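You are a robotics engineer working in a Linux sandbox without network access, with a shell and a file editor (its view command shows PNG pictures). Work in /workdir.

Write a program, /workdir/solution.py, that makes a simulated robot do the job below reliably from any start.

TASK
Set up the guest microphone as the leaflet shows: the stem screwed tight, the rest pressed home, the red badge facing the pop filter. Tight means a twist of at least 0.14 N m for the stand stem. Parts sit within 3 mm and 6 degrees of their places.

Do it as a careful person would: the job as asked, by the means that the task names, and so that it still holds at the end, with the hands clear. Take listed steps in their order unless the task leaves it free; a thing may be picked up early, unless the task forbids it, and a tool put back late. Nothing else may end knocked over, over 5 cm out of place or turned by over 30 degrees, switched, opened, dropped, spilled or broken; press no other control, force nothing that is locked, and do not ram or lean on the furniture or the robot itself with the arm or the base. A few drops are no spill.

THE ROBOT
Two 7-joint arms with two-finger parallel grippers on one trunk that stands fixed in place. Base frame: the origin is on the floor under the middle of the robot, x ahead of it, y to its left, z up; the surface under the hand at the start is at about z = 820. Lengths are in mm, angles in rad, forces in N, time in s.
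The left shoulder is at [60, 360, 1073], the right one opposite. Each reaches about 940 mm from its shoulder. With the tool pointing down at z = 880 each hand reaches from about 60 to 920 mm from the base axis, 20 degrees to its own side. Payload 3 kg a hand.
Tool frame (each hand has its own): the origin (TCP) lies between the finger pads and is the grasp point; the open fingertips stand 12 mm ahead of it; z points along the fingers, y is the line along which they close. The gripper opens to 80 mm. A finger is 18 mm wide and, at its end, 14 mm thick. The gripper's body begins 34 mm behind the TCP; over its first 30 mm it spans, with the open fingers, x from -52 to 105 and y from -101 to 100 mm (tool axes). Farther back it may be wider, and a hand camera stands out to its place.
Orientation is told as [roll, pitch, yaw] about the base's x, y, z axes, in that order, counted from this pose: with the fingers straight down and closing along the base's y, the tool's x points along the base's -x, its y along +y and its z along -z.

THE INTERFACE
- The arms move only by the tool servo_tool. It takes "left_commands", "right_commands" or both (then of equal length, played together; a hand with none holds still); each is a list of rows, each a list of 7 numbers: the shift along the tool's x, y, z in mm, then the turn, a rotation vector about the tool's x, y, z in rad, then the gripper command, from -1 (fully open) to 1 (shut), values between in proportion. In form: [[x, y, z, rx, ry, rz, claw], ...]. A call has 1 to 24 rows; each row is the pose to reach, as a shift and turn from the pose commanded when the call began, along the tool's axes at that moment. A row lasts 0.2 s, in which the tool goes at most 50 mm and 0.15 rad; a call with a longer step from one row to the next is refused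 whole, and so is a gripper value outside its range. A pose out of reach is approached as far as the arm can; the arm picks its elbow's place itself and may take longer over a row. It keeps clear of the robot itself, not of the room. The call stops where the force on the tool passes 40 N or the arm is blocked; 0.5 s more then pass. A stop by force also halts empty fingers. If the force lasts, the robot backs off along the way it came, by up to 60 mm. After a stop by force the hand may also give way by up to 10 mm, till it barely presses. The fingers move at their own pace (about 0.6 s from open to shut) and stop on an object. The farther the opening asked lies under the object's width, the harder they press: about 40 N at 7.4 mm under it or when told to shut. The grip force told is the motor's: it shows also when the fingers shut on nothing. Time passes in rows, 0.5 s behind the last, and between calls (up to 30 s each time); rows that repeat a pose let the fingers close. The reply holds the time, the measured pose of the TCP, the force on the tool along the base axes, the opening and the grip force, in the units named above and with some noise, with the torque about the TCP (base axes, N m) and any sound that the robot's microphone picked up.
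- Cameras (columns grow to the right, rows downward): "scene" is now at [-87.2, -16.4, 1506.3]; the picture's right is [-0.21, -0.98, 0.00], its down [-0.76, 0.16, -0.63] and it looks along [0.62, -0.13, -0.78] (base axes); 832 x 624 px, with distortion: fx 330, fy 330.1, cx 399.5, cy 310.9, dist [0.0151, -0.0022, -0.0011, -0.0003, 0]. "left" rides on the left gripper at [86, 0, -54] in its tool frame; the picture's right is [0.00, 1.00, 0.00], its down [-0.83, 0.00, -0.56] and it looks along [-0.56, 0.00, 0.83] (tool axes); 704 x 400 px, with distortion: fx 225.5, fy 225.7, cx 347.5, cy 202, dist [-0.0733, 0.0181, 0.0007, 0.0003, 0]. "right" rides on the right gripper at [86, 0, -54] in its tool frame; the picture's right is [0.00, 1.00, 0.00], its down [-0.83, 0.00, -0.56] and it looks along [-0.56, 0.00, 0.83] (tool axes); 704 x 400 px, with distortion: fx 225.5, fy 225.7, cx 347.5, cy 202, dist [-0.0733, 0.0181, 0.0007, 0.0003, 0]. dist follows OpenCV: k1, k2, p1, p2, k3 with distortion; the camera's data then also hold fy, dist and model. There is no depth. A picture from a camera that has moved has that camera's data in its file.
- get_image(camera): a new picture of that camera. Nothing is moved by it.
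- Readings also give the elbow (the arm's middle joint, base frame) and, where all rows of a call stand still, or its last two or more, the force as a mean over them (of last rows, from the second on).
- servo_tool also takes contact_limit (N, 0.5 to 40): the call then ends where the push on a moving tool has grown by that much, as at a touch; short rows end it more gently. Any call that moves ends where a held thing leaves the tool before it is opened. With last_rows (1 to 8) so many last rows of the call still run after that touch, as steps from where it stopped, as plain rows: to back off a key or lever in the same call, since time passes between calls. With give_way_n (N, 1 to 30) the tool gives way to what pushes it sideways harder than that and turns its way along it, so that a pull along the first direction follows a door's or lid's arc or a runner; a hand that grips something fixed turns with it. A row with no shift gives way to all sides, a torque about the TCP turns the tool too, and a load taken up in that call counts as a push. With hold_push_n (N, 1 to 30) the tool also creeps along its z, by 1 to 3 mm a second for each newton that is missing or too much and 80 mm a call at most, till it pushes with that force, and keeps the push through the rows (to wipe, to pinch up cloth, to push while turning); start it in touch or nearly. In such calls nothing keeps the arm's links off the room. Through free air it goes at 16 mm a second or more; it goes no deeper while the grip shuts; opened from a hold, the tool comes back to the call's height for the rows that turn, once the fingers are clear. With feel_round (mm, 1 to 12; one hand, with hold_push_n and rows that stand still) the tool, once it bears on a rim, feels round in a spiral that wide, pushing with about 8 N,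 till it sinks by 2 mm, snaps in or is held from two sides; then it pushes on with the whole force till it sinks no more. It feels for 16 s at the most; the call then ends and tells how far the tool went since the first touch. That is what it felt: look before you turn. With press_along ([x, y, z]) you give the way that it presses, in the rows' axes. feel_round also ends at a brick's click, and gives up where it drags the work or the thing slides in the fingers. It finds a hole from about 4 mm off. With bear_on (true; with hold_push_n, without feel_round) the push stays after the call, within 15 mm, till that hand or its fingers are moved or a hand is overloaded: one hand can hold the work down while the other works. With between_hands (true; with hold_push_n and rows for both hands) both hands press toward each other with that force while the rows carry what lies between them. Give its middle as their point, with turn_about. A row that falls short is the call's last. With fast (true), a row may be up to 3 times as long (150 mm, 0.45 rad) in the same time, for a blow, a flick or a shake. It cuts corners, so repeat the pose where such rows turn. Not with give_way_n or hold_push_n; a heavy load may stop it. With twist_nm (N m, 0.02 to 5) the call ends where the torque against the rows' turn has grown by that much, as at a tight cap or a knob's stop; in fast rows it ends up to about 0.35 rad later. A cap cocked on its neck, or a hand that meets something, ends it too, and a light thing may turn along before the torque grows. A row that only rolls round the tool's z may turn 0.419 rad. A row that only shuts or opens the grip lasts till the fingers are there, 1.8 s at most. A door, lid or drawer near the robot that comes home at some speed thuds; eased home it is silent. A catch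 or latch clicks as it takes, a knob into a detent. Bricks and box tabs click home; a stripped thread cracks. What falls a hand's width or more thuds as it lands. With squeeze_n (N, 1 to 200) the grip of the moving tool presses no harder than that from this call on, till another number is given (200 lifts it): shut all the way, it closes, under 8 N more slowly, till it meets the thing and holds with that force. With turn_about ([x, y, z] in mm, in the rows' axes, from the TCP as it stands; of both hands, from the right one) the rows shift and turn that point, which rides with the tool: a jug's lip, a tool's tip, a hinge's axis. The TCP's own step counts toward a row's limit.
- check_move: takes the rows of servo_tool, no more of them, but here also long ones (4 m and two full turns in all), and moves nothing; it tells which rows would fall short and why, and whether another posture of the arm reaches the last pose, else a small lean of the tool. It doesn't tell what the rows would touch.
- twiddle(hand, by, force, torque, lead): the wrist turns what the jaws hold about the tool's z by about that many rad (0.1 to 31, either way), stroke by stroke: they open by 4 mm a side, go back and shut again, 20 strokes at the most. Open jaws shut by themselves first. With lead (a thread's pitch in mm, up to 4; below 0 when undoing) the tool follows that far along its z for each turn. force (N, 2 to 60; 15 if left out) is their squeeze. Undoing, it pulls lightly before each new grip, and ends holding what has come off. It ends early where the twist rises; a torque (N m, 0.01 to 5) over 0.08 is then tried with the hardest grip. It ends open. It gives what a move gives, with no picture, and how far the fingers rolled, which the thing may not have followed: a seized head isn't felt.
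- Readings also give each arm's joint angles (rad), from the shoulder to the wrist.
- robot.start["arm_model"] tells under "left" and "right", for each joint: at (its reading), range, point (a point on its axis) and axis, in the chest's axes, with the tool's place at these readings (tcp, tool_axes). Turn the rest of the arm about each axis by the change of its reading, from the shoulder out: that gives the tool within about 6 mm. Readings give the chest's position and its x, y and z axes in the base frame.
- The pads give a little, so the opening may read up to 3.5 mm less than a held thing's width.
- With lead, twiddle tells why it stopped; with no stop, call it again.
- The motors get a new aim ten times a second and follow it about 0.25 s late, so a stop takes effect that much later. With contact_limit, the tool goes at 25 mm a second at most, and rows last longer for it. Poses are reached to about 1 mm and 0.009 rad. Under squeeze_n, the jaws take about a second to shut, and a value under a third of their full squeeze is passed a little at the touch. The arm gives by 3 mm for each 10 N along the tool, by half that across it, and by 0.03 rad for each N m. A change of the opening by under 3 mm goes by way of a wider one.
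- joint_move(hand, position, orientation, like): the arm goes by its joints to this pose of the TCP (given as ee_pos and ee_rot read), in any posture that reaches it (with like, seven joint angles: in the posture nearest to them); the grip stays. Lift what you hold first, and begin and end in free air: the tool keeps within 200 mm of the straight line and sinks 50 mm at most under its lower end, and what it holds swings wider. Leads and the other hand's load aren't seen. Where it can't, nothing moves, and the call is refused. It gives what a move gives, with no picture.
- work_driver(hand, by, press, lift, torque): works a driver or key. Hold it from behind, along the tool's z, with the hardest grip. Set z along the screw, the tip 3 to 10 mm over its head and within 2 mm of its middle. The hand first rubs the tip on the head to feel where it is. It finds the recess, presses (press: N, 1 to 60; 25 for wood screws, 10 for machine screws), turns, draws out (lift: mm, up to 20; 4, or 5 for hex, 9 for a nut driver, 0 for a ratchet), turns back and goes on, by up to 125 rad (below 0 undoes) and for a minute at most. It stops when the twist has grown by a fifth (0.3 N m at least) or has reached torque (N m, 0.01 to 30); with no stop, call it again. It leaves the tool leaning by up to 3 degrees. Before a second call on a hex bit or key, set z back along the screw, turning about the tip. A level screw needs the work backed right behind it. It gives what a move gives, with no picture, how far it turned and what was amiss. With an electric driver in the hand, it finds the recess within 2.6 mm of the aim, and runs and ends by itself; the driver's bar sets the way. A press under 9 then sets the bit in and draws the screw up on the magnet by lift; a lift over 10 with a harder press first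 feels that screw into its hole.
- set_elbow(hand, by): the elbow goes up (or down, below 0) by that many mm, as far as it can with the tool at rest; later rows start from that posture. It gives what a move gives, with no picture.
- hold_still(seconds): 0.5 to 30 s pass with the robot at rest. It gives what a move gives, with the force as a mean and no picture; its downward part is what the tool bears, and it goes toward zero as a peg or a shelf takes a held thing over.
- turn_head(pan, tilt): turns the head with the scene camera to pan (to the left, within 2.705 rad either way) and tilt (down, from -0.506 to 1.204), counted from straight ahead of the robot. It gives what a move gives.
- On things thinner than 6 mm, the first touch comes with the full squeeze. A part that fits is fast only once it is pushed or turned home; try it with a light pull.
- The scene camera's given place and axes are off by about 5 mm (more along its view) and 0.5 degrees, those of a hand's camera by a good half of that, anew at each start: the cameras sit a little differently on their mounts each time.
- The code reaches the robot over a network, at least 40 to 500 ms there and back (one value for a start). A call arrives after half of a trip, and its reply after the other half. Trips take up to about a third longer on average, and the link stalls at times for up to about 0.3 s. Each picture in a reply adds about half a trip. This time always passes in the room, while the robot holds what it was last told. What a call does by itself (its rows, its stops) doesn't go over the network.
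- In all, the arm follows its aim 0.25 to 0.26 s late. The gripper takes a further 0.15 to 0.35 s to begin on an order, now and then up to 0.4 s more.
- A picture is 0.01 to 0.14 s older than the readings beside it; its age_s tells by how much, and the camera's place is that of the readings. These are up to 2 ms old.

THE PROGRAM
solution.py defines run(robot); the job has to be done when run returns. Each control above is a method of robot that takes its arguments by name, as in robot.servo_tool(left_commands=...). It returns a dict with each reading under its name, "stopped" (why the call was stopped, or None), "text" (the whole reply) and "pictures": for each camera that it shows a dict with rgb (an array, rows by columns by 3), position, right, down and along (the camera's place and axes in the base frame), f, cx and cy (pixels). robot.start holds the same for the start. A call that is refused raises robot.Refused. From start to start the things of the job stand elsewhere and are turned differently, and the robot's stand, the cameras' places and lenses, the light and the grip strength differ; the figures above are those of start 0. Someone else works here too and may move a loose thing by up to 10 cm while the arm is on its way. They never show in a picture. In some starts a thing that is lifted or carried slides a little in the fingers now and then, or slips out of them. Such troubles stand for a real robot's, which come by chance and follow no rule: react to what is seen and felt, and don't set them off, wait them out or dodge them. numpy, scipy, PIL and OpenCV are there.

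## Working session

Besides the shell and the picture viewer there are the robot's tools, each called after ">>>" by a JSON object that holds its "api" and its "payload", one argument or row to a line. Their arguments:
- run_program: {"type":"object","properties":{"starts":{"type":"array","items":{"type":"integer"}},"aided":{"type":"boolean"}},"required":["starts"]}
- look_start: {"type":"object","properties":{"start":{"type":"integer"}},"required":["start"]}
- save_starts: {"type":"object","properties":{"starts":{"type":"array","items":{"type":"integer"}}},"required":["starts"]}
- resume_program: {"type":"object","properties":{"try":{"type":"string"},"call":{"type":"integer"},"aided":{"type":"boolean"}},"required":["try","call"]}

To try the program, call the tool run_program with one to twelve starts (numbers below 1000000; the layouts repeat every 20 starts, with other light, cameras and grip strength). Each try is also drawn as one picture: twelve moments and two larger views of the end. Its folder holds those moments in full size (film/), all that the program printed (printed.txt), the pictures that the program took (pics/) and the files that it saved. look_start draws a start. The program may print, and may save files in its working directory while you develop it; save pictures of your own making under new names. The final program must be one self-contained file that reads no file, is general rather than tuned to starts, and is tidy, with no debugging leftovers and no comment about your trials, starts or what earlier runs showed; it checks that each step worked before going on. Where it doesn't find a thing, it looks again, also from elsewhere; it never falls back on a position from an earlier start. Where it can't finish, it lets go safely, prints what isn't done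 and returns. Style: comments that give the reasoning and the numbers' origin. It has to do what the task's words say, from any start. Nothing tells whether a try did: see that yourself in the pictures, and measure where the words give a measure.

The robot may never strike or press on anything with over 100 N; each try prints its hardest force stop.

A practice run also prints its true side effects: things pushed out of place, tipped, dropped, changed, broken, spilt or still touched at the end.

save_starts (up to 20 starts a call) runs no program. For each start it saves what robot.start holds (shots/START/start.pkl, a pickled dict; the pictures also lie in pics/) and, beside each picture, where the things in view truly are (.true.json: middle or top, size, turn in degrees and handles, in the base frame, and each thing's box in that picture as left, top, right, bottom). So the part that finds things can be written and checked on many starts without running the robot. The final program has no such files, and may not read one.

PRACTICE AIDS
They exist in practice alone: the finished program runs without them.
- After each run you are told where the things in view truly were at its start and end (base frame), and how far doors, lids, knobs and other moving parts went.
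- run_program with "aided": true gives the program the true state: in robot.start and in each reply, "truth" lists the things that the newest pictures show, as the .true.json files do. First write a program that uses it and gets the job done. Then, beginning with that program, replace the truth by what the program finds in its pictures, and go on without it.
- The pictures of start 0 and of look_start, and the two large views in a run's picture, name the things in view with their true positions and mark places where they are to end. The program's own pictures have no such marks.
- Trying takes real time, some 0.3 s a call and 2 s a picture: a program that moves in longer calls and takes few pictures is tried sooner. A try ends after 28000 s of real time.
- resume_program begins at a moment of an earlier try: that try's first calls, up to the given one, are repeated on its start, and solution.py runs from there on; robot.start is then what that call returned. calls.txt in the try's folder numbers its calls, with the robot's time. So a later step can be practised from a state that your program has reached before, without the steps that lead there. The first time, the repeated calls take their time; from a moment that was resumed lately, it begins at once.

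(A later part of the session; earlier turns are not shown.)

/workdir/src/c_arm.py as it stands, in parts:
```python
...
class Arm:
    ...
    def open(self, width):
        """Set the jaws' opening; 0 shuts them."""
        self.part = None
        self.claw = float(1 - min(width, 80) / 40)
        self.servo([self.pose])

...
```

>>> {"api": "run_program", "payload": {
  "starts": [220,221,222,223,224,225,226,227,228,229],
  "aided": false
}}

```text
start 220: the program ran to its end; ended at 579 s after 293 calls; force stops 0; side effects: none; picture: runs/050_start220/film.png
truly, at the start (base frame, mm): guest microphone middle [403.0, -289.0, 884.0], turned -73.0 degrees; stand stem middle [358.0, -223.0, 855.0], turned -69.0 degrees; shock mount middle [526.0, -36.0, 845.0], turned -77.0 degrees; foam hood middle [414.0, -388.0, 851.0], turned 108.0 degrees; pop filter middle [462.0, 80.0, 827.0], turned -90.0 degrees; spray bottle trigger middle [222.0, -645.0, 1045.0], turned to -0.0 degrees (shut 0.0, open 20.0); mug middle [315.0, -660.0, 867.0], turned 110.0 degrees; spray bottle middle [185.0, -645.0, 955.0], turned -180.0 degrees; teaspoon middle [420.0, 220.0, 827.0], turned -5.0 degrees; microphone foot middle [470.0, -165.0, 845.0], turned -90.0 degrees; script sheet middle [455.0, -720.0, 820.0], its own corners [[369.0, -815.0, 820.0], [516.0, -833.0, 821.0], [541.0, -625.0, 820.0], [394.0, -607.0, 820.0]], 100% lying open; mug middle [430.0, 320.0, 867.0], turned 180.0 degrees; on air switch middle [808.0, -515.0, 1120.0], turned to -0.0 degrees (shut 0.0, open 24.0); water jug middle [630.0, 230.0, 925.0], turned -90.0 degrees; coaster middle [305.0, -775.0, 823.0], turned -73.0 degrees; tumbler middle [180.0, -735.0, 866.0], turned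 -90.0 degrees
truly, at the end (base frame, mm): guest microphone middle [470.0, -166.0, 988.0], turned -91.0 degrees; stand stem middle [469.0, -166.0, 882.0], turned 2.0 degrees; shock mount middle [469.0, -166.0, 929.0], turned -77.0 degrees; foam hood middle [470.0, -166.0, 1034.0], turned 116.0 degrees; pop filter middle [413.0, -165.0, 954.0], turned -92.0 degrees; mug middle [430.0, 320.0, 867.0], turned 180.0 degrees; spray bottle trigger middle [222.0, -645.0, 1045.0], turned to -0.0 degrees (shut 0.0, open 20.0); teaspoon middle [420.0, 220.0, 827.0], turned -5.0 degrees; kettle switch middle [563.0, 513.0, 858.0], turned to 0.0 degrees (shut 0.0, open 14.0); water jug middle [630.0, 230.0, 925.0], turned -90.0 degrees; microphone foot middle [469.0, -166.0, 845.0], turned -91.0 degrees; spray bottle middle [185.0, -645.0, 955.0], turned -180.0 degrees; kettle middle [660.0, 537.0, 934.0], turned -90.0 degrees; mug middle [315.0, -660.0, 867.0], turned 110.0 degrees; succulent middle [710.0, -230.0, 1374.0], turned -90.0 degrees; mug middle [730.0, 270.0, 1369.0], turned 140.0 degrees
truly, parts that move: spray bottle trigger turns from 0 (shut) to 20 (open) degrees: -0 at the start, -0 to -0 on the way, -0 at the end; on air switch turns from 0 (shut) to 24 (open) degrees: -0 at the start, -0 to -0 on the way, -0 at the end; kettle lid turns from 0 (shut) to 82 (open) degrees: -0 at the start, -0 to -0 on the way, -0 at the end; kettle switch turns from 0 (shut) to 14 (open) degrees: 0 at the start, 0 to 0 on the way, 0 at the end; cards drawer slides from 0 (shut) to 300 (open) mm: 0 at the start, 0 to 0 on the way, 0 at the end; cleaning drawer slides from 0 (shut) to 300 (open) mm: 0 at the start, 0 to 0 on the way, 0 at the end; stationery drawer slides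 from 0 (shut) to 300 (open) mm: 0 at the start, 0 to 0 on the way, 0 at the end
The microphone is set up.

start 221: the program ran to its end; ended at 546 s after 283 calls; force stops 0; side effects: none; picture: runs/050_start221/film.png
truly, at the start (base frame, mm): guest microphone middle [392.0, -263.0, 884.0], turned -100.0 degrees; stand stem middle [359.0, 56.0, 855.0], turned 56.0 degrees; shock mount middle [535.0, -218.0, 845.0], turned -82.0 degrees; foam hood middle [497.0, -305.0, 851.0], turned -86.0 degrees; pop filter middle [476.0, 184.0, 827.0], turned -89.0 degrees; on air switch middle [808.0, -415.0, 1120.0], turned to -0.0 degrees (shut 0.0, open 24.0); teaspoon middle [420.0, 320.0, 827.0], turned -5.0 degrees; water jug middle [630.0, 330.0, 925.0], turned -90.0 degrees; microphone foot middle [470.0, -65.0, 845.0], turned -90.0 degrees; leaflet middle [699.0, -65.0, 953.0], turned -90.0 degrees; mug middle [430.0, 420.0, 867.0], turned 180.0 degrees; tumbler middle [700.0, 100.0, 1368.0], turned -90.0 degrees; spray bottle trigger middle [222.0, -545.0, 1045.0], turned to -0.0 degrees (shut 0.0, open 20.0); tumbler middle [700.0, 200.0, 1368.0], turned -90.0 degrees; script sheet middle [455.0, -620.0, 820.0], its own corners [[369.0, -715.0, 820.0], [516.0, -733.0, 821.0], [541.0, -525.0, 820.0], [394.0, -507.0, 820.0]], 100% lying open; mug middle [315.0, -560.0, 867.0], turned 110.0 degrees
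truly, at the end (base frame, mm): guest microphone middle [471.0, -65.0, 988.0], turned -91.0 degrees; stand stem middle [470.0, -65.0, 882.0], turned 111.0 degrees; shock mount middle [470.0, -65.0, 929.0], turned -103.0 degrees; foam hood middle [471.0, -65.0, 1034.0], turned -97.0 degrees; pop filter middle [414.0, -65.0, 954.0], turned -91.0 degrees; spray bottle trigger middle [222.0, -545.0, 1045.0], turned to -0.0 degrees (shut 0.0, open 20.0); mug middle [430.0, 420.0, 867.0], turned 180.0 degrees; teaspoon middle [420.0, 320.0, 827.0], turned -5.0 degrees; spray bottle middle [185.0, -545.0, 955.0], turned -180.0 degrees; water jug middle [630.0, 330.0, 925.0], turned -90.0 degrees; mug middle [315.0, -560.0, 867.0], turned 110.0 degrees; script sheet middle [455.0, -620.0, 820.0], its own corners [[369.0, -715.0, 820.0], [516.0, -733.0, 821.0], [541.0, -525.0, 820.0], [394.0, -507.0, 820.0]], 100% lying open; kettle switch middle [563.0, 613.0, 858.0], turned to 0.0 degrees (shut 0.0, open 14.0); mug middle [730.0, 370.0, 1369.0], turned 140.0 degrees; mug middle [685.0, 555.0, 1369.0], turned -110.0 degrees; tumbler middle [700.0, 200.0, 1368.0], turned -90.0 degrees
truly, parts that move: on air switch turns from 0 (shut) to 24 (open) degrees: -0 at the start, -0 to -0 on the way, -0 at the end; spray bottle trigger turns from 0 (shut) to 20 (open) degrees: -0 at the start, -0 to -0 on the way, -0 at the end; kettle switch turns from 0 (shut) to 14 (open) degrees: 0 at the start, 0 to 0 on the way, 0 at the end; kettle lid turns from 0 (shut) to 82 (open) degrees: -0 at the start, -0 to -0 on the way, -0 at the end; cards drawer slides from 0 (shut) to 300 (open) mm: 0 at the start, 0 to 0 on the way, 0 at the end; cleaning drawer slides from 0 (shut) to 300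 (open) mm: 0 at the start, 0 to 0 on the way, 0 at the end; stationery drawer slides from 0 (shut) to 300 (open) mm: 0 at the start, 0 to 0 on the way, 0 at the end
The microphone is set up.

start 222: the program ran to its end; ended at 641 s after 299 calls; force stops 0; side effects: none; picture: runs/050_start222/film.png
truly, at the start (base frame, mm): guest microphone middle [639.0, -248.0, 884.0], turned -27.0 degrees; stand stem middle [606.0, 45.0, 855.0], turned 83.0 degrees; shock mount middle [760.0, 63.0, 845.0], turned 106.0 degrees; foam hood middle [773.0, -227.0, 851.0], turned -142.0 degrees; pop filter middle [700.0, 178.0, 827.0], turned -92.0 degrees; microphone foot middle [720.0, -65.0, 845.0], turned -90.0 degrees; teaspoon middle [670.0, 320.0, 827.0], turned -5.0 degrees; spray bottle trigger middle [472.0, -545.0, 1045.0], turned to -0.0 degrees (shut 0.0, open 20.0); mug middle [680.0, 420.0, 867.0], turned 180.0 degrees; leaflet middle [949.0, -65.0, 953.0], turned -90.0 degrees; spray bottle middle [435.0, -545.0, 955.0], turned 180.0 degrees; mug middle [565.0, -560.0, 867.0], turned 110.0 degrees; succulent middle [960.0, -130.0, 1374.0], turned -90.0 degrees; water jug middle [880.0, 330.0, 925.0], turned -90.0 degrees
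truly, at the end (base frame, mm): guest microphone middle [717.0, -66.0, 988.0], turned -90.0 degrees; stand stem middle [717.0, -65.0, 882.0], turned 74.0 degrees; shock mount middle [717.0, -65.0, 929.0], turned 89.0 degrees; foam hood middle [717.0, -66.0, 1034.0], turned -153.0 degrees; pop filter middle [661.0, -64.0, 954.0], turned -92.0 degrees; spray bottle trigger middle [472.0, -545.0, 1045.0], turned to -0.0 degrees (shut 0.0, open 20.0); spray bottle middle [435.0, -545.0, 955.0], turned 180.0 degrees; mug middle [565.0, -560.0, 867.0], turned 110.0 degrees; tumbler middle [430.0, -635.0, 866.0], turned -90.0 degrees; mug middle [680.0, 420.0, 867.0], turned 180.0 degrees; cleaning cloth middle [252.0, -627.0, 821.0], its own corners [[143.0, -527.0, 821.0], [156.0, -734.0, 821.0], [355.0, -723.0, 821.0], [342.0, -517.0, 822.0]], 100% lying open; teaspoon middle [670.0, 320.0, 827.0], turned -5.0 degrees
truly, parts that move: spray bottle trigger turns from 0 (shut) to 20 (open) degrees: -0 at the start, -0 to -0 on the way, -0 at the end; cards drawer slides from 0 (shut) to 300 (open) mm: 0 at the start, 0 to 0 on the way, 0 at the end; on air switch turns from 0 (shut) to 24 (open) degrees: -0 at the start, -0 to -0 on the way, -0 at the end; cleaning drawer slides from 0 (shut) to 300 (open) mm: 0 at the start, 0 to 0 on the way, 0 at the end; stationery drawer slides from 0 (shut) to 300 (open) mm: 0 at the start, 0 to 0 on the way, 0 at the end
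The microphone is set up.

start 223: the program ran to its end; ended at 788 s after 425 calls; force stops 0; side effects: none; picture: runs/050_start223/film.png
truly, at the start (base frame, mm): guest microphone middle [410.0, -200.0, 884.0], turned 90.0 degrees; stand stem middle [455.0, 51.0, 855.0], turned -125.0 degrees; shock mount middle [555.0, 67.0, 845.0], turned -85.0 degrees; foam hood middle [540.0, -240.0, 851.0], turned 121.0 degrees; pop filter middle [459.0, 175.0, 827.0], turned -86.0 degrees; teaspoon middle [420.0, 320.0, 827.0], turned -5.0 degrees; water jug middle [630.0, 330.0, 925.0], turned -90.0 degrees; microphone foot middle [470.0, -65.0, 845.0], turned -90.0 degrees; mug middle [430.0, 420.0, 867.0], turned 180.0 degrees; leaflet middle [702.0, -42.0, 953.0], turned -90.0 degrees; tumbler middle [700.0, 200.0, 1368.0], turned -90.0 degrees; tumbler middle [700.0, 100.0, 1368.0], turned -90.0 degrees; spray bottle trigger middle [222.0, -545.0, 1045.0], turned to -0.0 degrees (shut 0.0, open 20.0); succulent middle [710.0, -130.0, 1374.0], turned -90.0 degrees; mug middle [315.0, -560.0, 867.0], turned 110.0 degrees; script sheet middle [455.0, -620.0, 820.0], its own corners [[369.0, -715.0, 820.0], [515.0, -733.0, 821.0], [541.0, -525.0, 820.0], [394.0, -507.0, 820.0]], 100% lying open
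truly, at the end (base frame, mm): guest microphone middle [470.0, -64.0, 988.0], turned -90.0 degrees; stand stem middle [470.0, -65.0, 882.0], turned -27.0 degrees; shock mount middle [470.0, -65.0, 929.0], turned -81.0 degrees; foam hood middle [470.0, -64.0, 1034.0], turned 130.0 degrees; pop filter middle [414.0, -65.0, 954.0], turned -91.0 degrees; spray bottle trigger middle [222.0, -545.0, 1045.0], turned to -0.0 degrees (shut 0.0, open 20.0); mug middle [430.0, 420.0, 867.0], turned 180.0 degrees; teaspoon middle [420.0, 320.0, 827.0], turned -5.0 degrees; spray bottle middle [185.0, -545.0, 955.0], turned 180.0 degrees; water jug middle [630.0, 330.0, 925.0], turned -90.0 degrees; mug middle [315.0, -560.0, 867.0], turned 110.0 degrees; script sheet middle [455.0, -620.0, 820.0], its own corners [[369.0, -715.0, 820.0], [515.0, -733.0, 821.0], [541.0, -525.0, 820.0], [394.0, -507.0, 820.0]], 100% lying open; kettle switch middle [564.0, 612.0, 858.0], turned to 0.0 degrees (shut 0.0, open 14.0); mug middle [730.0, 370.0, 1369.0], turned 140.0 degrees; tumbler middle [700.0, 200.0, 1368.0], turned -90.0 degrees; mug middle [685.0, 555.0, 1369.0], turned -110.0 degrees
truly, parts that move: spray bottle trigger turns from 0 (shut) to 20 (open) degrees: -0 at the start, -0 to -0 on the way, -0 at the end; kettle switch turns from 0 (shut) to 14 (open) degrees: 0 at the start, 0 to 0 on the way, 0 at the end; kettle lid turns from 0 (shut) to 82 (open) degrees: -0 at the start, -0 to -0 on the way, -0 at the end; cards drawer slides from 0 (shut) to 300 (open) mm: 0 at the start, 0 to 0 on the way, 0 at the end; on air switch turns from 0 (shut) to 24 (open) degrees: -0 at the start, -0 to -0 on the way, -0 at the end; cleaning drawer slides from 0 (shut) to 300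 (open) mm: 0 at the start, 0 to 0 on the way, 0 at the end; stationery drawer slides from 0 (shut) to 300 (open) mm: 0 at the start, 0 to 0 on the way, 0 at the end
Trying again: the microphone has slid in the fingers.
Trying again: the pop filter is not firmly in the fingers.
Trying again: the pop filter is not firmly in the fingers.
The microphone is set up.

start 224: the program ran to its end; ended at 569 s after 299 calls; force stops 0; side effects: none; picture: runs/050_start224/film.png
truly, at the start (base frame, mm): guest microphone middle [669.0, -214.0, 884.0], turned 99.0 degrees; stand stem middle [552.0, 78.0, 855.0], turned -49.0 degrees; shock mount middle [636.0, 71.0, 845.0], turned 98.0 degrees; foam hood middle [546.0, -193.0, 851.0], turned -27.0 degrees; pop filter middle [598.0, 183.0, 827.0], turned -89.0 degrees; mug middle [580.0, 420.0, 867.0], turned 180.0 degrees; spray bottle trigger middle [372.0, -545.0, 1045.0], turned to -0.0 degrees (shut 0.0, open 20.0); teaspoon middle [570.0, 320.0, 827.0], turned -5.0 degrees; water jug middle [780.0, 330.0, 925.0], turned -90.0 degrees; microphone foot middle [620.0, -65.0, 845.0], turned -90.0 degrees; mug middle [465.0, -560.0, 867.0], turned 110.0 degrees; tumbler middle [850.0, 200.0, 1368.0], turned -90.0 degrees; spray bottle middle [335.0, -545.0, 955.0], turned -180.0 degrees; leaflet middle [847.0, -68.0, 953.0], turned -89.0 degrees; tumbler middle [850.0, 100.0, 1368.0], turned -90.0 degrees; succulent middle [860.0, -130.0, 1374.0], turned -90.0 degrees
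truly, at the end (base frame, mm): guest microphone middle [619.0, -65.0, 988.0], turned -90.0 degrees; stand stem middle [619.0, -65.0, 882.0], turned -10.0 degrees; shock mount middle [619.0, -65.0, 929.0], turned 69.0 degrees; foam hood middle [619.0, -65.0, 1034.0], turned -42.0 degrees; pop filter middle [563.0, -66.0, 954.0], turned -90.0 degrees; spray bottle trigger middle [372.0, -545.0, 1045.0], turned to -0.0 degrees (shut 0.0, open 20.0); spray bottle middle [335.0, -545.0, 955.0], turned -180.0 degrees; mug middle [465.0, -560.0, 867.0], turned 110.0 degrees; mug middle [580.0, 420.0, 867.0], turned 180.0 degrees; teaspoon middle [570.0, 320.0, 827.0], turned -5.0 degrees; tumbler middle [330.0, -635.0, 866.0], turned -90.0 degrees; coaster middle [455.0, -675.0, 823.0], turned -73.0 degrees
truly, parts that move: spray bottle trigger turns from 0 (shut) to 20 (open) degrees: -0 at the start, -0 to -0 on the way, -0 at the end; cards drawer slides from 0 (shut) to 300 (open) mm: 0 at the start, 0 to 0 on the way, 0 at the end; on air switch turns from 0 (shut) to 24 (open) degrees: -0 at the start, -0 to -0 on the way, -0 at the end; cleaning drawer slides from 0 (shut) to 300 (open) mm: 0 at the start, 0 to 0 on the way, 0 at the end; stationery drawer slides from 0 (shut) to 300 (open) mm: 0 at the start, 0 to 0 on the way, 0 at the end
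The microphone is set up.

start 225: the program ran to its end; ended at 621 s after 321 calls; force stops 0; side effects: none; picture: runs/050_start225/film.png
truly, at the start (base frame, mm): guest microphone middle [424.0, 59.0, 884.0], turned -172.0 degrees; stand stem middle [409.0, -73.0, 855.0], turned 70.0 degrees; shock mount middle [518.0, 66.0, 845.0], turned -102.0 degrees; foam hood middle [569.0, -185.0, 851.0], turned -86.0 degrees; pop filter middle [523.0, 171.0, 827.0], turned -86.0 degrees; water jug middle [680.0, 330.0, 925.0], turned -90.0 degrees; microphone foot middle [520.0, -65.0, 845.0], turned -90.0 degrees; tumbler middle [750.0, 200.0, 1368.0], turned -90.0 degrees; teaspoon middle [470.0, 320.0, 827.0], turned -5.0 degrees; mug middle [480.0, 420.0, 867.0], turned 180.0 degrees; tumbler middle [750.0, 100.0, 1368.0], turned -90.0 degrees; mug middle [780.0, 370.0, 1369.0], turned 140.0 degrees; leaflet middle [744.0, 10.0, 953.0], turned -90.0 degrees; kettle base plug middle [858.0, 480.0, 980.0], turned -90.0 degrees; succulent middle [760.0, -130.0, 1374.0], turned -90.0 degrees; cards drawer middle [513.0, -36.0, 691.0], slid to 0.0 (shut 0.0, open 300.0)
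truly, at the end (base frame, mm): guest microphone middle [520.0, -65.0, 988.0], turned -92.0 degrees; stand stem middle [520.0, -65.0, 882.0], turned 95.0 degrees; shock mount middle [520.0, -65.0, 929.0], turned -61.0 degrees; foam hood middle [520.0, -65.0, 1034.0], turned -76.0 degrees; pop filter middle [464.0, -65.0, 954.0], turned -90.0 degrees; spray bottle trigger middle [272.0, -545.0, 1045.0], turned to -0.0 degrees (shut 0.0, open 20.0); mug middle [480.0, 420.0, 867.0], turned 180.0 degrees; spray bottle middle [235.0, -545.0, 955.0], turned 180.0 degrees; mug middle [365.0, -560.0, 867.0], turned 110.0 degrees; teaspoon middle [470.0, 320.0, 827.0], turned -5.0 degrees; water jug middle [680.0, 330.0, 925.0], turned -90.0 degrees; tumbler middle [230.0, -635.0, 866.0], turned -90.0 degrees; script sheet middle [505.0, -620.0, 820.0], its own corners [[419.0, -715.0, 820.0], [565.0, -733.0, 821.0], [591.0, -525.0, 820.0], [444.0, -507.0, 820.0]], 100% lying open; kettle switch middle [614.0, 612.0, 858.0], turned to 0.0 degrees (shut 0.0, open 14.0); coaster middle [355.0, -675.0, 823.0], turned -73.0 degrees
truly, parts that move: cards drawer slides from 0 (shut) to 300 (open) mm: 0 at the start, 0 to 0 on the way, 0 at the end; kettle switch turns from 0 (shut) to 14 (open) degrees: 0 at the start, 0 to 0 on the way, 0 at the end; spray bottle trigger turns from 0 (shut) to 20 (open) degrees: -0 at the start, -0 to -0 on the way, -0 at the end; kettle lid turns from 0 (shut) to 82 (open) degrees: -0 at the start, -0 to -0 on the way, -0 at the end; on air switch turns from 0 (shut) to 24 (open) degrees: -0 at the start, -0 to -0 on the way, -0 at the end; cleaning drawer slides from 0 (shut) to 300 (open) mm: 0 at the start, 0 to 0 on the way, 0 at the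 end; stationery drawer slides from 0 (shut) to 300 (open) mm: 0 at the start, 0 to 0 on the way, 0 at the end
Trying again: the microphone has slid in the fingers.
The microphone is set up.

start 226: the program ran to its end; ended at 533 s after 288 calls; force stops 0; side effects: none; picture: runs/050_start226/film.png
truly, at the start (base frame, mm): guest microphone middle [393.0, -377.0, 884.0], turned 178.0 degrees; stand stem middle [364.0, -184.0, 855.0], turned 52.0 degrees; shock mount middle [526.0, -39.0, 845.0], turned -75.0 degrees; foam hood middle [470.0, -340.0, 851.0], turned 120.0 degrees; pop filter middle [466.0, 68.0, 827.0], turned -95.0 degrees; microphone foot middle [470.0, -165.0, 845.0], turned -90.0 degrees; water jug middle [630.0, 230.0, 925.0], turned -90.0 degrees; teaspoon middle [420.0, 220.0, 827.0], turned -5.0 degrees; leaflet middle [699.0, -165.0, 953.0], turned -90.0 degrees; tumbler middle [700.0, 0.0, 1368.0], turned -90.0 degrees; mug middle [430.0, 320.0, 867.0], turned 180.0 degrees; spray bottle trigger middle [222.0, -645.0, 1045.0], turned to -0.0 degrees (shut 0.0, open 20.0); tumbler middle [700.0, 100.0, 1368.0], turned -90.0 degrees; succulent middle [710.0, -230.0, 1374.0], turned -90.0 degrees; cards drawer middle [463.0, -136.0, 691.0], slid to 0.0 (shut 0.0, open 300.0); mug middle [315.0, -660.0, 867.0], turned 110.0 degrees
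truly, at the end (base frame, mm): guest microphone middle [469.0, -165.0, 988.0], turned -91.0 degrees; stand stem middle [469.0, -165.0, 882.0], turned 102.0 degrees; shock mount middle [469.0, -165.0, 929.0], turned -105.0 degrees; foam hood middle [469.0, -165.0, 1034.0], turned 109.0 degrees; pop filter middle [413.0, -164.0, 954.0], turned -91.0 degrees; mug middle [430.0, 320.0, 867.0], turned 180.0 degrees; spray bottle trigger middle [222.0, -645.0, 1045.0], turned to -0.0 degrees (shut 0.0, open 20.0); teaspoon middle [420.0, 220.0, 827.0], turned -5.0 degrees; kettle switch middle [563.0, 513.0, 858.0], turned to 0.0 degrees (shut 0.0, open 14.0); water jug middle [630.0, 230.0, 925.0], turned -90.0 degrees; microphone foot middle [469.0, -165.0, 845.0], turned -90.0 degrees; spray bottle middle [185.0, -645.0, 955.0], turned -180.0 degrees; kettle middle [660.0, 537.0, 934.0], turned -90.0 degrees; mug middle [315.0, -660.0, 867.0], turned 110.0 degrees; succulent middle [710.0, -230.0, 1374.0], turned -90.0 degrees; mug middle [730.0, 270.0, 1369.0], turned 140.0 degrees
truly, parts that move: spray bottle trigger turns from 0 (shut) to 20 (open) degrees: -0 at the start, -0 to -0 on the way, -0 at the end; cards drawer slides from 0 (shut) to 300 (open) mm: 0 at the start, 0 to 0 on the way, 0 at the end; kettle lid turns from 0 (shut) to 82 (open) degrees: -0 at the start, -0 to -0 on the way, -0 at the end; kettle switch turns from 0 (shut) to 14 (open) degrees: 0 at the start, 0 to 0 on the way, 0 at the end; cleaning drawer slides from 0 (shut) to 300 (open) mm: 0 at the start, 0 to 0 on the way, 0 at the end; on air switch turns from 0 (shut) to 24 (open) degrees: -0 at the start, -0 to -0 on the way, -0 at the end; stationery drawer slides from 0 (shut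) to 300 (open) mm: 0 at the start, 0 to 0 on the way, 0 at the end
The microphone is set up.

start 227: the program ran to its end; ended at 564 s after 323 calls; force stops 0; side effects: none; picture: runs/050_start227/film.png
truly, at the start (base frame, mm): guest microphone middle [468.0, -193.0, 884.0], turned 22.0 degrees; stand stem middle [507.0, 74.0, 855.0], turned -126.0 degrees; shock mount middle [593.0, 77.0, 845.0], turned 0.0 degrees; foam hood middle [586.0, -208.0, 851.0], turned 26.0 degrees; pop filter middle [505.0, 183.0, 827.0], turned -91.0 degrees; water jug middle [680.0, 330.0, 925.0], turned -90.0 degrees; teaspoon middle [470.0, 320.0, 827.0], turned -5.0 degrees; mug middle [480.0, 420.0, 867.0], turned 180.0 degrees; microphone foot middle [520.0, -65.0, 845.0], turned -90.0 degrees; tumbler middle [750.0, 200.0, 1368.0], turned -90.0 degrees; succulent middle [760.0, -130.0, 1374.0], turned -90.0 degrees; tumbler middle [750.0, 100.0, 1368.0], turned -90.0 degrees; leaflet middle [754.0, -93.0, 953.0], turned -90.0 degrees; spray bottle trigger middle [272.0, -545.0, 1045.0], turned to -0.0 degrees (shut 0.0, open 20.0); mug middle [780.0, 370.0, 1369.0], turned 140.0 degrees; kettle base plug middle [858.0, 480.0, 980.0], turned -90.0 degrees
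truly, at the end (base frame, mm): guest microphone middle [520.0, -65.0, 988.0], turned -88.0 degrees; stand stem middle [520.0, -65.0, 882.0], turned 92.0 degrees; shock mount middle [520.0, -65.0, 929.0], turned 17.0 degrees; foam hood middle [520.0, -65.0, 1034.0], turned 16.0 degrees; pop filter middle [464.0, -65.0, 954.0], turned -91.0 degrees; spray bottle trigger middle [272.0, -545.0, 1045.0], turned to -0.0 degrees (shut 0.0, open 20.0); mug middle [480.0, 420.0, 867.0], turned 180.0 degrees; spray bottle middle [235.0, -545.0, 955.0], turned -180.0 degrees; teaspoon middle [470.0, 320.0, 827.0], turned -5.0 degrees; mug middle [365.0, -560.0, 867.0], turned 110.0 degrees; water jug middle [680.0, 330.0, 925.0], turned -90.0 degrees; tumbler middle [230.0, -635.0, 866.0], turned -90.0 degrees; script sheet middle [505.0, -620.0, 820.0], its own corners [[419.0, -715.0, 820.0], [566.0, -733.0, 821.0], [591.0, -525.0, 820.0], [444.0, -507.0, 820.0]], 100% lying open; kettle switch middle [613.0, 613.0, 858.0], turned to 0.0 degrees (shut 0.0, open 14.0); coaster middle [355.0, -675.0, 823.0], turned -73.0 degrees
truly, parts that move: spray bottle trigger turns from 0 (shut) to 20 (open) degrees: -0 at the start, -0 to -0 on the way, -0 at the end; kettle switch turns from 0 (shut) to 14 (open) degrees: 0 at the start, 0 to 0 on the way, 0 at the end; kettle lid turns from 0 (shut) to 82 (open) degrees: -0 at the start, -0 to -0 on the way, -0 at the end; cards drawer slides from 0 (shut) to 300 (open) mm: 0 at the start, 0 to 0 on the way, 0 at the end; on air switch turns from 0 (shut) to 24 (open) degrees: -0 at the start, -0 to -0 on the way, -0 at the end; cleaning drawer slides from 0 (shut) to 300 (open) mm: 0 at the start, 0 to 0 on the way, 0 at the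 end; stationery drawer slides from 0 (shut) to 300 (open) mm: 0 at the start, 0 to 0 on the way, 0 at the end
Trying again: the microphone is not firmly in the fingers.
The microphone is set up.

start 228: the program ran to its end; ended at 664 s after 320 calls; force stops 0; side effects: none; picture: runs/050_start228/film.png
truly, at the start (base frame, mm): guest microphone middle [323.0, -276.0, 884.0], turned 1.0 degrees; stand stem middle [346.0, -170.0, 855.0], turned 120.0 degrees; shock mount middle [496.0, 68.0, 845.0], turned -64.0 degrees; foam hood middle [488.0, -203.0, 851.0], turned 97.0 degrees; pop filter middle [397.0, 190.0, 827.0], turned -96.0 degrees; leaflet middle [649.0, -65.0, 953.0], turned -90.0 degrees; water jug middle [580.0, 330.0, 925.0], turned -90.0 degrees; microphone foot middle [420.0, -65.0, 845.0], turned -90.0 degrees; teaspoon middle [370.0, 320.0, 827.0], turned -5.0 degrees; spray bottle trigger middle [172.0, -545.0, 1045.0], turned to -0.0 degrees (shut 0.0, open 20.0); mug middle [265.0, -560.0, 867.0], turned 110.0 degrees; mug middle [380.0, 420.0, 867.0], turned 180.0 degrees; script sheet middle [405.0, -620.0, 820.0], its own corners [[319.0, -715.0, 820.0], [466.0, -733.0, 821.0], [491.0, -525.0, 820.0], [344.0, -507.0, 820.0]], 100% lying open; cards drawer middle [413.0, -36.0, 691.0], slid to 0.0 (shut 0.0, open 300.0); spray bottle middle [135.0, -545.0, 955.0], turned -180.0 degrees
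truly, at the end (base frame, mm): guest microphone middle [421.0, -65.0, 988.0], turned -89.0 degrees; stand stem middle [420.0, -65.0, 882.0], turned -130.0 degrees; shock mount middle [420.0, -65.0, 929.0], turned -64.0 degrees; foam hood middle [421.0, -65.0, 1034.0], turned 82.0 degrees; pop filter middle [364.0, -65.0, 954.0], turned -91.0 degrees; spray bottle trigger middle [172.0, -545.0, 1045.0], turned to -0.0 degrees (shut 0.0, open 20.0); mug middle [380.0, 420.0, 867.0], turned 180.0 degrees; water jug middle [580.0, 330.0, 925.0], turned -90.0 degrees; teaspoon middle [370.0, 320.0, 827.0], turned -5.0 degrees; mug middle [265.0, -560.0, 867.0], turned 110.0 degrees; spray bottle middle [135.0, -545.0, 955.0], turned -180.0 degrees; kettle lid middle [611.0, 665.0, 1035.0], turned to -0.0 degrees (shut 0.0, open 82.0); on air switch middle [758.0, -415.0, 1120.0], turned to -0.0 degrees (shut 0.0, open 24.0); kettle switch middle [513.0, 613.0, 858.0], turned to 0.0 degrees (shut 0.0, open 14.0); script sheet middle [405.0, -620.0, 820.0], its own corners [[319.0, -715.0, 820.0], [466.0, -733.0, 821.0], [491.0, -525.0, 820.0], [344.0, -507.0, 820.0]], 100% lying open; kettle base plug middle [758.0, 480.0, 980.0], turned -90.0 degrees
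truly, parts that move: spray bottle trigger turns from 0 (shut) to 20 (open) degrees: -0 at the start, -0 to -0 on the way, -0 at the end; cards drawer slides from 0 (shut) to 300 (open) mm: 0 at the start, 0 to 0 on the way, 0 at the end; kettle lid turns from 0 (shut) to 82 (open) degrees: -0 at the start, -0 to -0 on the way, -0 at the end; kettle switch turns from 0 (shut) to 14 (open) degrees: 0 at the start, 0 to 0 on the way, 0 at the end; on air switch turns from 0 (shut) to 24 (open) degrees: -0 at the start, -0 to -0 on the way, -0 at the end; cleaning drawer slides from 0 (shut) to 300 (open) mm: 0 at the start, 0 to 0 on the way, 0 at the end; stationery drawer slides from 0 (shut) to 300 (open) mm: 0 at the start, 0 to 0 on the way, 0 at the end
Trying again: the foam hood is not where it was.
The microphone is set up.

start 229: the program ran to its end; ended at 548 s after 299 calls; force stops 0; side effects: none; picture: runs/050_start229/film.png
truly, at the start (base frame, mm): guest microphone middle [504.0, -203.0, 884.0], turned 150.0 degrees; stand stem middle [526.0, 44.0, 855.0], turned 20.0 degrees; shock mount middle [599.0, 65.0, 845.0], turned -91.0 degrees; foam hood middle [610.0, -229.0, 851.0], turned -92.0 degrees; pop filter middle [584.0, 186.0, 827.0], turned -90.0 degrees; tumbler middle [800.0, 200.0, 1368.0], turned -90.0 degrees; water jug middle [730.0, 330.0, 925.0], turned -90.0 degrees; leaflet middle [800.0, -102.0, 953.0], turned -89.0 degrees; microphone foot middle [570.0, -65.0, 845.0], turned -90.0 degrees; tumbler middle [800.0, 100.0, 1368.0], turned -90.0 degrees; teaspoon middle [520.0, 320.0, 827.0], turned -5.0 degrees; mug middle [830.0, 370.0, 1369.0], turned 140.0 degrees; mug middle [530.0, 420.0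, 867.0], turned 180.0 degrees; succulent middle [810.0, -130.0, 1374.0], turned -90.0 degrees; kettle base plug middle [908.0, 480.0, 980.0], turned -90.0 degrees; spray bottle trigger middle [322.0, -545.0, 1045.0], turned to -0.0 degrees (shut 0.0, open 20.0)
truly, at the end (base frame, mm): guest microphone middle [569.0, -66.0, 988.0], turned -94.0 degrees; stand stem middle [569.0, -65.0, 882.0], turned 96.0 degrees; shock mount middle [569.0, -65.0, 929.0], turned -116.0 degrees; foam hood middle [569.0, -66.0, 1034.0], turned -82.0 degrees; pop filter middle [513.0, -65.0, 954.0], turned -91.0 degrees; spray bottle trigger middle [322.0, -545.0, 1045.0], turned to -0.0 degrees (shut 0.0, open 20.0); spray bottle middle [285.0, -545.0, 955.0], turned 180.0 degrees; mug middle [530.0, 420.0, 867.0], turned 180.0 degrees; mug middle [415.0, -560.0, 867.0], turned 110.0 degrees; teaspoon middle [520.0, 320.0, 827.0], turned -5.0 degrees; tumbler middle [280.0, -635.0, 866.0], turned -90.0 degrees; water jug middle [730.0, 330.0, 925.0], turned -90.0 degrees; coaster middle [405.0, -675.0, 823.0], turned -73.0 degrees; script sheet middle [555.0, -620.0, 820.0], its own corners [[469.0, -715.0, 820.0], [615.0, -733.0, 821.0], [641.0, -525.0, 820.0], [494.0, -507.0, 820.0]], 100% lying open
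truly, parts that move: spray bottle trigger turns from 0 (shut) to 20 (open) degrees: -0 at the start, -0 to -0 on the way, -0 at the end; cards drawer slides from 0 (shut) to 300 (open) mm: 0 at the start, 0 to 0 on the way, 0 at the end; on air switch turns from 0 (shut) to 24 (open) degrees: -0 at the start, -0 to -0 on the way, -0 at the end; cleaning drawer slides from 0 (shut) to 300 (open) mm: 0 at the start, 0 to 0 on the way, 0 at the end; stationery drawer slides from 0 (shut) to 300 (open) mm: 0 at the start, 0 to 0 on the way, 0 at the end
The microphone is set up.
```

View /workdir/runs/050_start223/film.png

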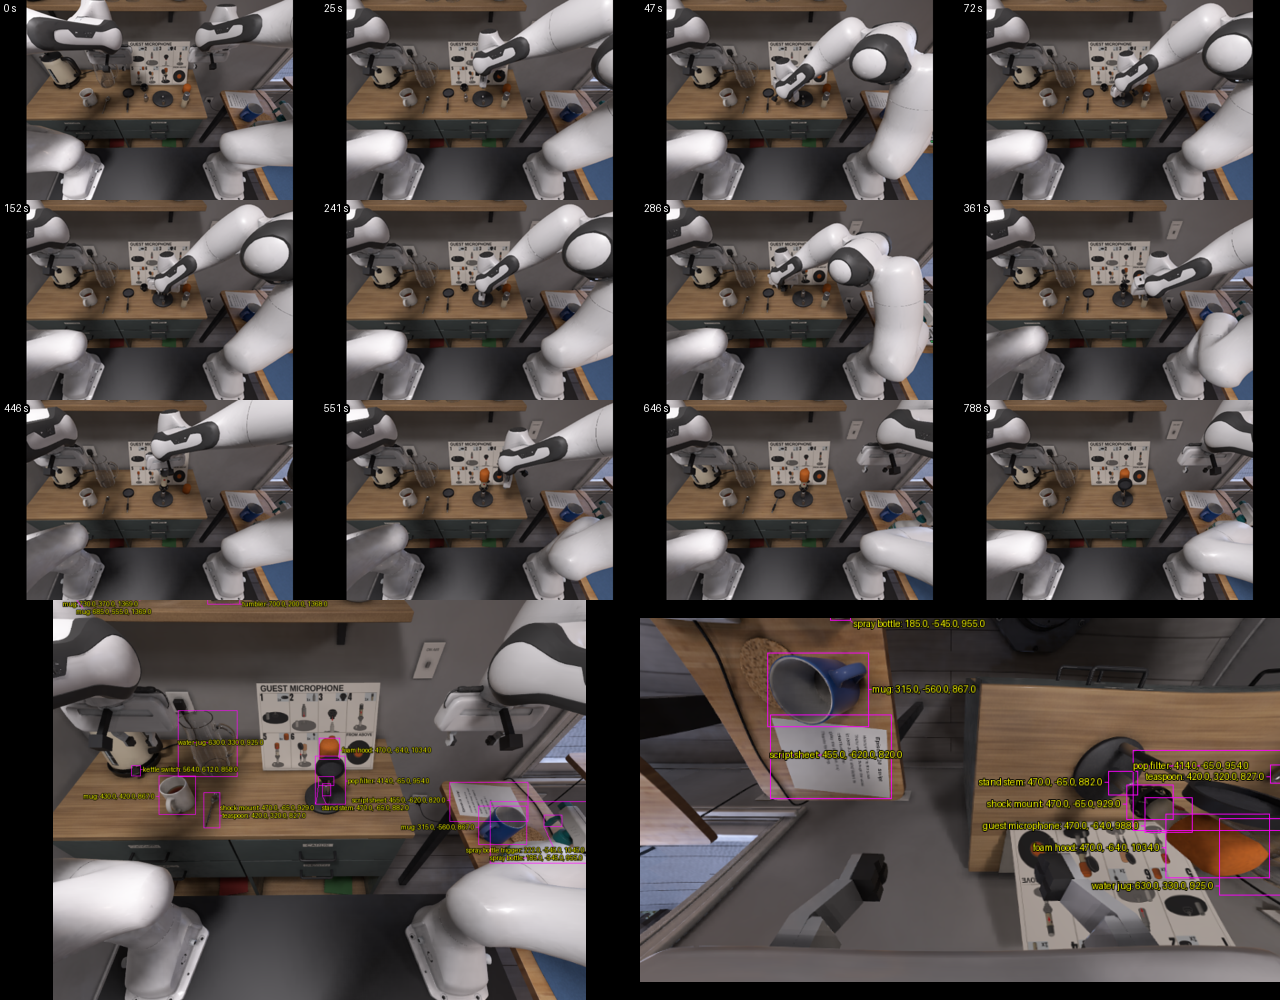

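View /workdir/runs/050_start229/film.png

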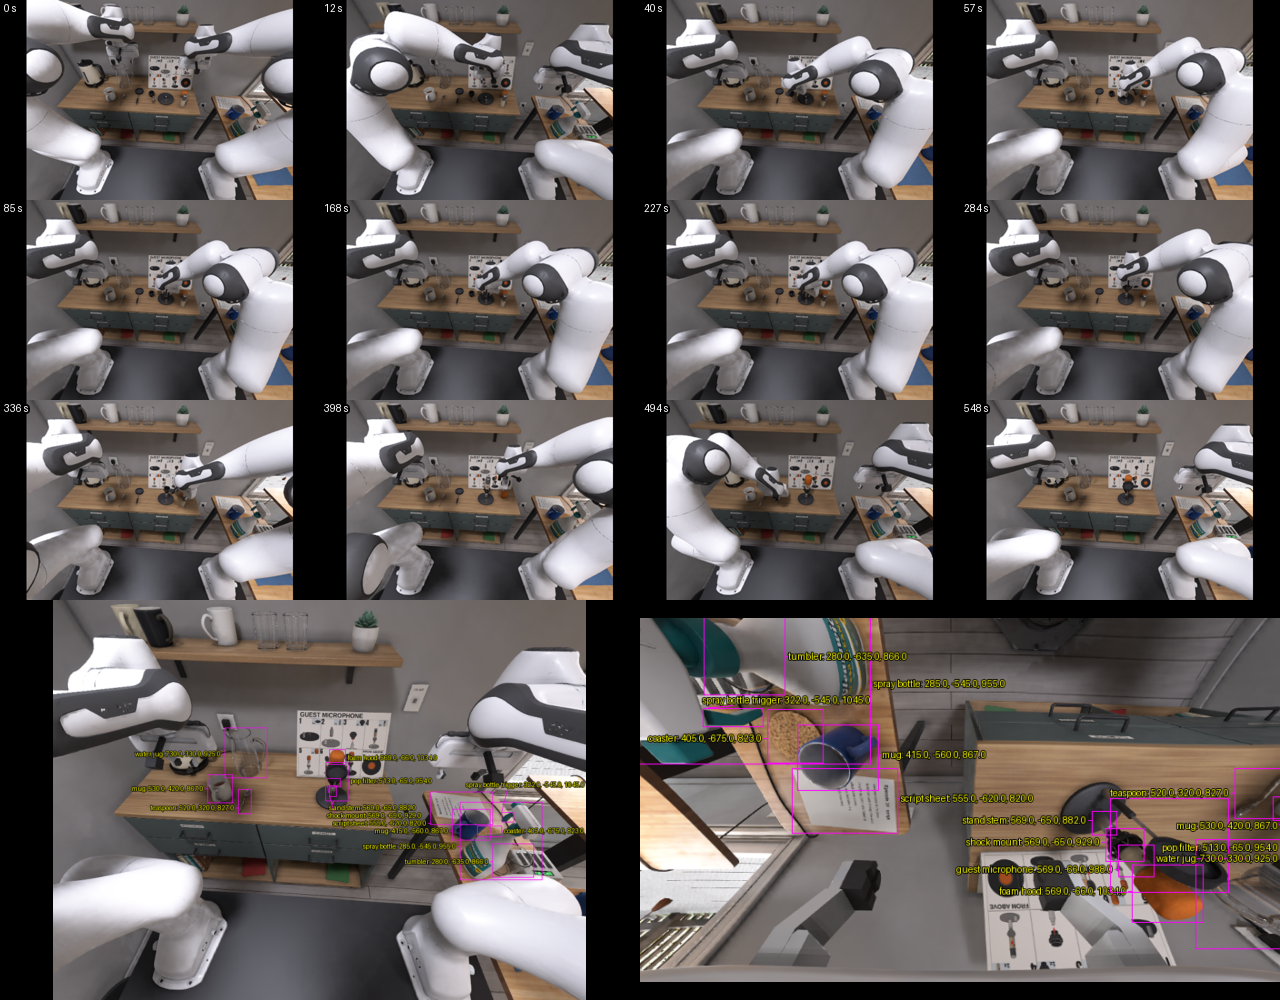

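```bash
cd /workdir && ls runs/050_start223 && head -c 1500 runs/050_start223/calls.txt; echo; for s in 220 221 222 223 224 225 226 227 228 229; do echo "== $s"; grep -i twiddle runs/050_start$s/calls.txt | tail -1 | cut -c1-400; grep -c -i twiddle runs/050_start$s/calls.txt; grep -i -E "thud|sound|crack|left the tool|slip" runs/050_start$s/calls.txt | cut -c1-300; done
```

```text
calls.txt
film
film.png
pics
printed.txt
solution.py
1 1.6 s servo_tool
2 2.5 s servo_tool
3 4.0 s servo_tool
4 4.8 s servo_tool
5 4.9 s get_image
6 7.3 s servo_tool
7 7.4 s get_image
8 10.0 s servo_tool
9 10.1 s get_image
10 13.2 s servo_tool
11 13.2 s get_image
12 16.5 s servo_tool
13 18.7 s servo_tool
14 18.8 s get_image
15 21.4 s servo_tool
16 21.4 s get_image
17 24.5 s servo_tool
18 24.6 s get_image
19 35.8 s servo_tool
20 39.6 s servo_tool
21 39.7 s get_image
22 40.6 s servo_tool
23 41.4 s servo_tool
24 45.0 s servo_tool
25 45.1 s get_image
26 46.0 s servo_tool
27 46.7 s servo_tool
28 47.5 s servo_tool
29 48.7 s servo_tool
30 49.5 s servo_tool
31 49.6 s get_image
32 51.0 s servo_tool
33 54.0 s servo_tool
34 54.1 s get_image
35 55.9 s servo_tool
36 56.6 s servo_tool
37 57.4 s servo_tool
38 57.5 s get_image
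39 58.5 s servo_tool
40 59.2 s servo_tool
41 60.0 s servo_tool
42 60.1 s get_image
43 61.0 s servo_tool
44 62.6 s servo_tool
45 65.7 s servo_tool
46 67.7 s servo_tool
47 68.9 s servo_tool
48 72.0 s servo_tool
49 72.1 s get_image
50 72.9 s servo_tool
51 73.7 s servo_tool
52 74.5 s servo_tool
53 91.0 s twiddle
54 93.0 s servo_tool
55 93.8 s servo_tool
56 94.6 s servo_tool
57 95.4 s servo_tool
58 111.5 s twiddle
59 113.5 s servo_tool
60 113.7 s get_image
61 114.5 s servo_tool
62 115.3 s servo_tool
63 131.4 s twiddle
64 133.5 s servo_tool
65 134.3 s servo_tool
66 135.0 s servo_tool
67 135.8 s servo_tool
68 152.2 s twiddle
69 154.3 s servo_tool
70 154.4 s get_image
71 155.2 s servo_tool
72 171.3 s twiddle
73 173.4 s servo_too
== 220
84 259.5 s twiddle
9
== 221
75 235.3 s twiddle
8
== 222
85 270.7 s twiddle
9
== 223
88 241.4 s twiddle
8
== 224
78 241.2 s twiddle
8
== 225
71 237.4 s twiddle
8
== 226
77 231.1 s twiddle
8
== 227
85 204.8 s twiddle
8
== 228
80 263.9 s twiddle
8
== 229
76 226.7 s twiddle
8
```

```bash
cd /workdir && for s in 223 225 227 228; do echo "== $s"; ls runs/050_start$s/pics | grep png | tr '\n' ' '; echo; done; cat runs/050_start223/pics/$(ls runs/050_start223/pics | grep json | sed -n 20p) | head -c 800
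```

```text
== 223
000_left.png 000_right.png 000_scene.png 005_scene.png 007_left.png 010_left.png 012_left.png 016_right.png 018_right.png 021_right.png 025_right.png 030_right.png 037_right.png 041_right.png 045_right.png 050_right.png 059_right.png 072_right.png 084_right.png 095_right.png 110_right.png 112_right.png 118_left.png 120_left.png 122_left.png 125_right.png 128_right.png 130_right.png 133_right.png 139_right.png 143_right.png 146_right.png 150_right.png 160_right.png 162_right.png 167_left.png 170_left.png 172_left.png 175_right.png 177_right.png 179_right.png 182_right.png 184_right.png 187_right.png 190_right.png 192_right.png 199_right.png 212_left.png 214_left.png 216_left.png 219_right.png 221_right.png 224_right.png 226_right.png 228_right.png 231_right.png 235_right.png 240_right.png 246_right.png 250_right.png 255_right.png 256_right.png 262_right.png 264_right.png 269_left.png 272_left.png 274_left.png 277_right.png 279_right.png 281_right.png 284_right.png 289_right.png 295_right.png 298_right.png 302_right.png 310_right.png 312_right.png 317_left.png 320_left.png 322_left.png 325_right.png 327_right.png 330_right.png 335_left.png 340_left.png 345_left.png 360_left.png 362_left.png 366_left.png 370_right.png 372_right.png 376_right.png 382_left.png 387_left.png 393_left.png 406_left.png 408_left.png 412_left.png 415_right.png 417_right.png 421_right.png 427_left.png 430_left.png 436_left.png 442_left.png 443_right.png 447_left.png 448_right.png 461_right.png 463_right.png 
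== 225
000_left.png 000_right.png 000_scene.png 006_scene.png 008_left.png 011_left.png 013_left.png 017_right.png 019_right.png 022_right.png 026_right.png 031_right.png 037_right.png 042_right.png 044_right.png 052_right.png 065_right.png 075_right.png 082_right.png 093_right.png 095_right.png 101_left.png 103_left.png 105_left.png 108_right.png 111_right.png 113_right.png 117_right.png 123_right.png 128_right.png 131_right.png 136_right.png 145_right.png 148_right.png 154_left.png 156_left.png 158_left.png 162_right.png 164_right.png 166_right.png 168_right.png 171_right.png 174_right.png 179_right.png 185_right.png 197_left.png 199_left.png 201_left.png 205_right.png 207_right.png 209_right.png 211_right.png 214_right.png 217_right.png 222_right.png 225_right.png 228_right.png 231_right.png 241_right.png 243_right.png 250_left.png 252_left.png 254_left.png 258_right.png 260_right.png 262_right.png 268_right.png 273_right.png 276_right.png 279_right.png 283_right.png 288_right.png 294_right.png 296_right.png 302_left.png 305_left.png 307_left.png 310_right.png 312_right.png 314_right.png 320_left.png 325_left.png 331_left.png 337_left.png 338_right.png 340_left.png 341_right.png 352_right.png 354_right.png 
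== 227
000_left.png 000_right.png 000_scene.png 005_scene.png 007_left.png 010_left.png 012_left.png 016_right.png 019_right.png 021_right.png 025_right.png 031_right.png 036_right.png 040_right.png 045_right.png 052_right.png 066_right.png 082_right.png 093_right.png 109_right.png 111_right.png 117_left.png 119_left.png 121_left.png 125_right.png 127_right.png 129_right.png 133_right.png 136_right.png 142_right.png 146_right.png 150_right.png 154_right.png 162_right.png 164_right.png 170_left.png 172_left.png 174_left.png 177_right.png 179_right.png 182_right.png 184_right.png 187_right.png 192_right.png 197_right.png 205_left.png 208_left.png 210_left.png 213_right.png 215_right.png 217_right.png 220_right.png 223_right.png 228_right.png 233_right.png 237_right.png 240_right.png 246_right.png 248_right.png 255_left.png 257_left.png 259_left.png 263_right.png 265_right.png 268_right.png 273_right.png 278_right.png 282_right.png 286_right.png 290_right.png 297_right.png 299_right.png 305_left.png 307_left.png 309_left.png 312_right.png 314_right.png 316_right.png 322_left.png 327_left.png 332_left.png 339_left.png 340_right.png 344_left.png 345_right.png 357_right.png 359_right.png 
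== 228
000_left.png 000_right.png 000_scene.png 006_scene.png 008_left.png 011_left.png 013_left.png 017_right.png 020_right.png 022_right.png 026_right.png 033_right.png 040_right.png 044_right.png 048_right.png 059_right.png 068_right.png 078_right.png 091_right.png 104_right.png 106_right.png 112_left.png 114_left.png 116_left.png 119_right.png 122_right.png 124_right.png 127_right.png 133_right.png 139_right.png 142_right.png 147_right.png 150_right.png 156_right.png 158_right.png 164_left.png 166_left.png 168_left.png 172_right.png 174_right.png 176_right.png 179_right.png 184_right.png 189_right.png 195_right.png 200_right.png 204_right.png 212_right.png 214_right.png 220_left.png 222_left.png 224_left.png 227_right.png 229_right.png 232_right.png 237_right.png 242_left.png 246_left.png 248_left.png 251_right.png 253_right.png 255_right.png 259_right.png 264_right.png 270_right.png 273_right.png 277_right.png 282_right.png 289_right.png 291_right.png 296_left.png 299_left.png 301_left.png 304_right.png 306_right.png 308_right.png 314_left.png 317_left.png 323_left.png 328_left.png 329_right.png 333_left.png 334_right.png 339_left.png 340_right.png 353_right.png 355_right.png 
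{"position": [407.5, -125.9, 939.6], "right": [-0.6913, 0.7226, 0.0033], "down": [0.5994, 0.5709, 0.5611], "along": [0.4036, 0.3898, -0.8278], "f": 225.5, "cx": 347.5, "cy": 202.0, "fy": 225.7, "dist": [-0.0733, 0.0181, 0.0007, 0.0003, 0], "model": "radial", "age_s": 0.031}
```

```bash
cd /workdir && cat > dev/m50.py <<'E'
from PIL import Image, ImageDraw
def sheet(items,out,cols=4,w=440,h=250):
    rows=(len(items)+cols-1)//cols
    S=Image.new('RGB',(cols*w,rows*h))
    for k,(s,n) in enumerate(items):
        im=Image.open(f'runs/050_start{s}/pics/{n}.png').convert('RGB').resize((w,h))
        ImageDraw.Draw(im).text((4,4),f'{s} {n}',fill='yellow')
        S.paste(im,(k%cols*w,k//cols*h))
    S.save(out)
sheet([(223,n) for n in '192_right 199_right 219_right 221_right 340_left 345_left 360_left 362_left 387_left 393_left 406_left 408_left'.split()]+[(225,n) for n in '179_right 185_right 197_left 199_left'.split()],'dev/m50a.png')
sheet([(227,n) for n in '182_right 192_right 197_right 213_right 215_right 217_right 220_right 233_right'.split()]+[(228,n) for n in '227_right 237_right 251_right 259_right'.split()],'dev/m50b.png')
E
python dev/m50.py; ls runs/050_start229/pics | grep png | tr '\n' ' '; sed -n 178,200p runs/050_start227/calls.txt | tr '\n' ';'
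```

```text
000_left.png 000_right.png 000_scene.png 006_scene.png 008_left.png 011_left.png 013_left.png 017_right.png 019_right.png 022_right.png 026_right.png 032_right.png 037_right.png 041_right.png 045_right.png 054_right.png 066_right.png 079_right.png 087_right.png 099_right.png 101_right.png 108_left.png 110_left.png 112_left.png 116_right.png 118_right.png 120_right.png 124_right.png 129_right.png 135_right.png 138_right.png 143_right.png 152_right.png 155_right.png 161_left.png 163_left.png 165_left.png 169_right.png 171_right.png 173_right.png 175_right.png 178_right.png 181_right.png 186_right.png 192_right.png 196_right.png 200_right.png 206_right.png 208_right.png 214_left.png 216_left.png 218_left.png 221_right.png 223_right.png 226_right.png 229_right.png 231_right.png 237_right.png 240_right.png 245_right.png 249_right.png 258_right.png 260_right.png 267_left.png 269_left.png 271_left.png 275_right.png 277_right.png 280_right.png 285_left.png 290_left.png 297_left.png 304_left.png 305_right.png 309_left.png 310_right.png 314_left.png 315_right.png 329_right.png 331_right.png 178 338.4 s servo_tool;179 338.5 s get_image;180 341.6 s servo_tool;181 341.7 s get_image;182 344.8 s servo_tool;183 347.0 s servo_tool;184 347.1 s get_image;185 349.7 s servo_tool;186 349.9 s get_image;187 353.0 s servo_tool;188 353.1 s get_image;189 361.3 s servo_tool;190 361.4 s get_image;191 363.5 s servo_tool;192 364.7 s servo_tool;193 364.8 s get_image;194 365.7 s servo_tool;195 366.5 s servo_tool;196 367.3 s servo_tool;197 370.5 s servo_tool;198 370.6 s get_image;199 371.5 s servo_tool;200 372.3 s servo_tool;
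```

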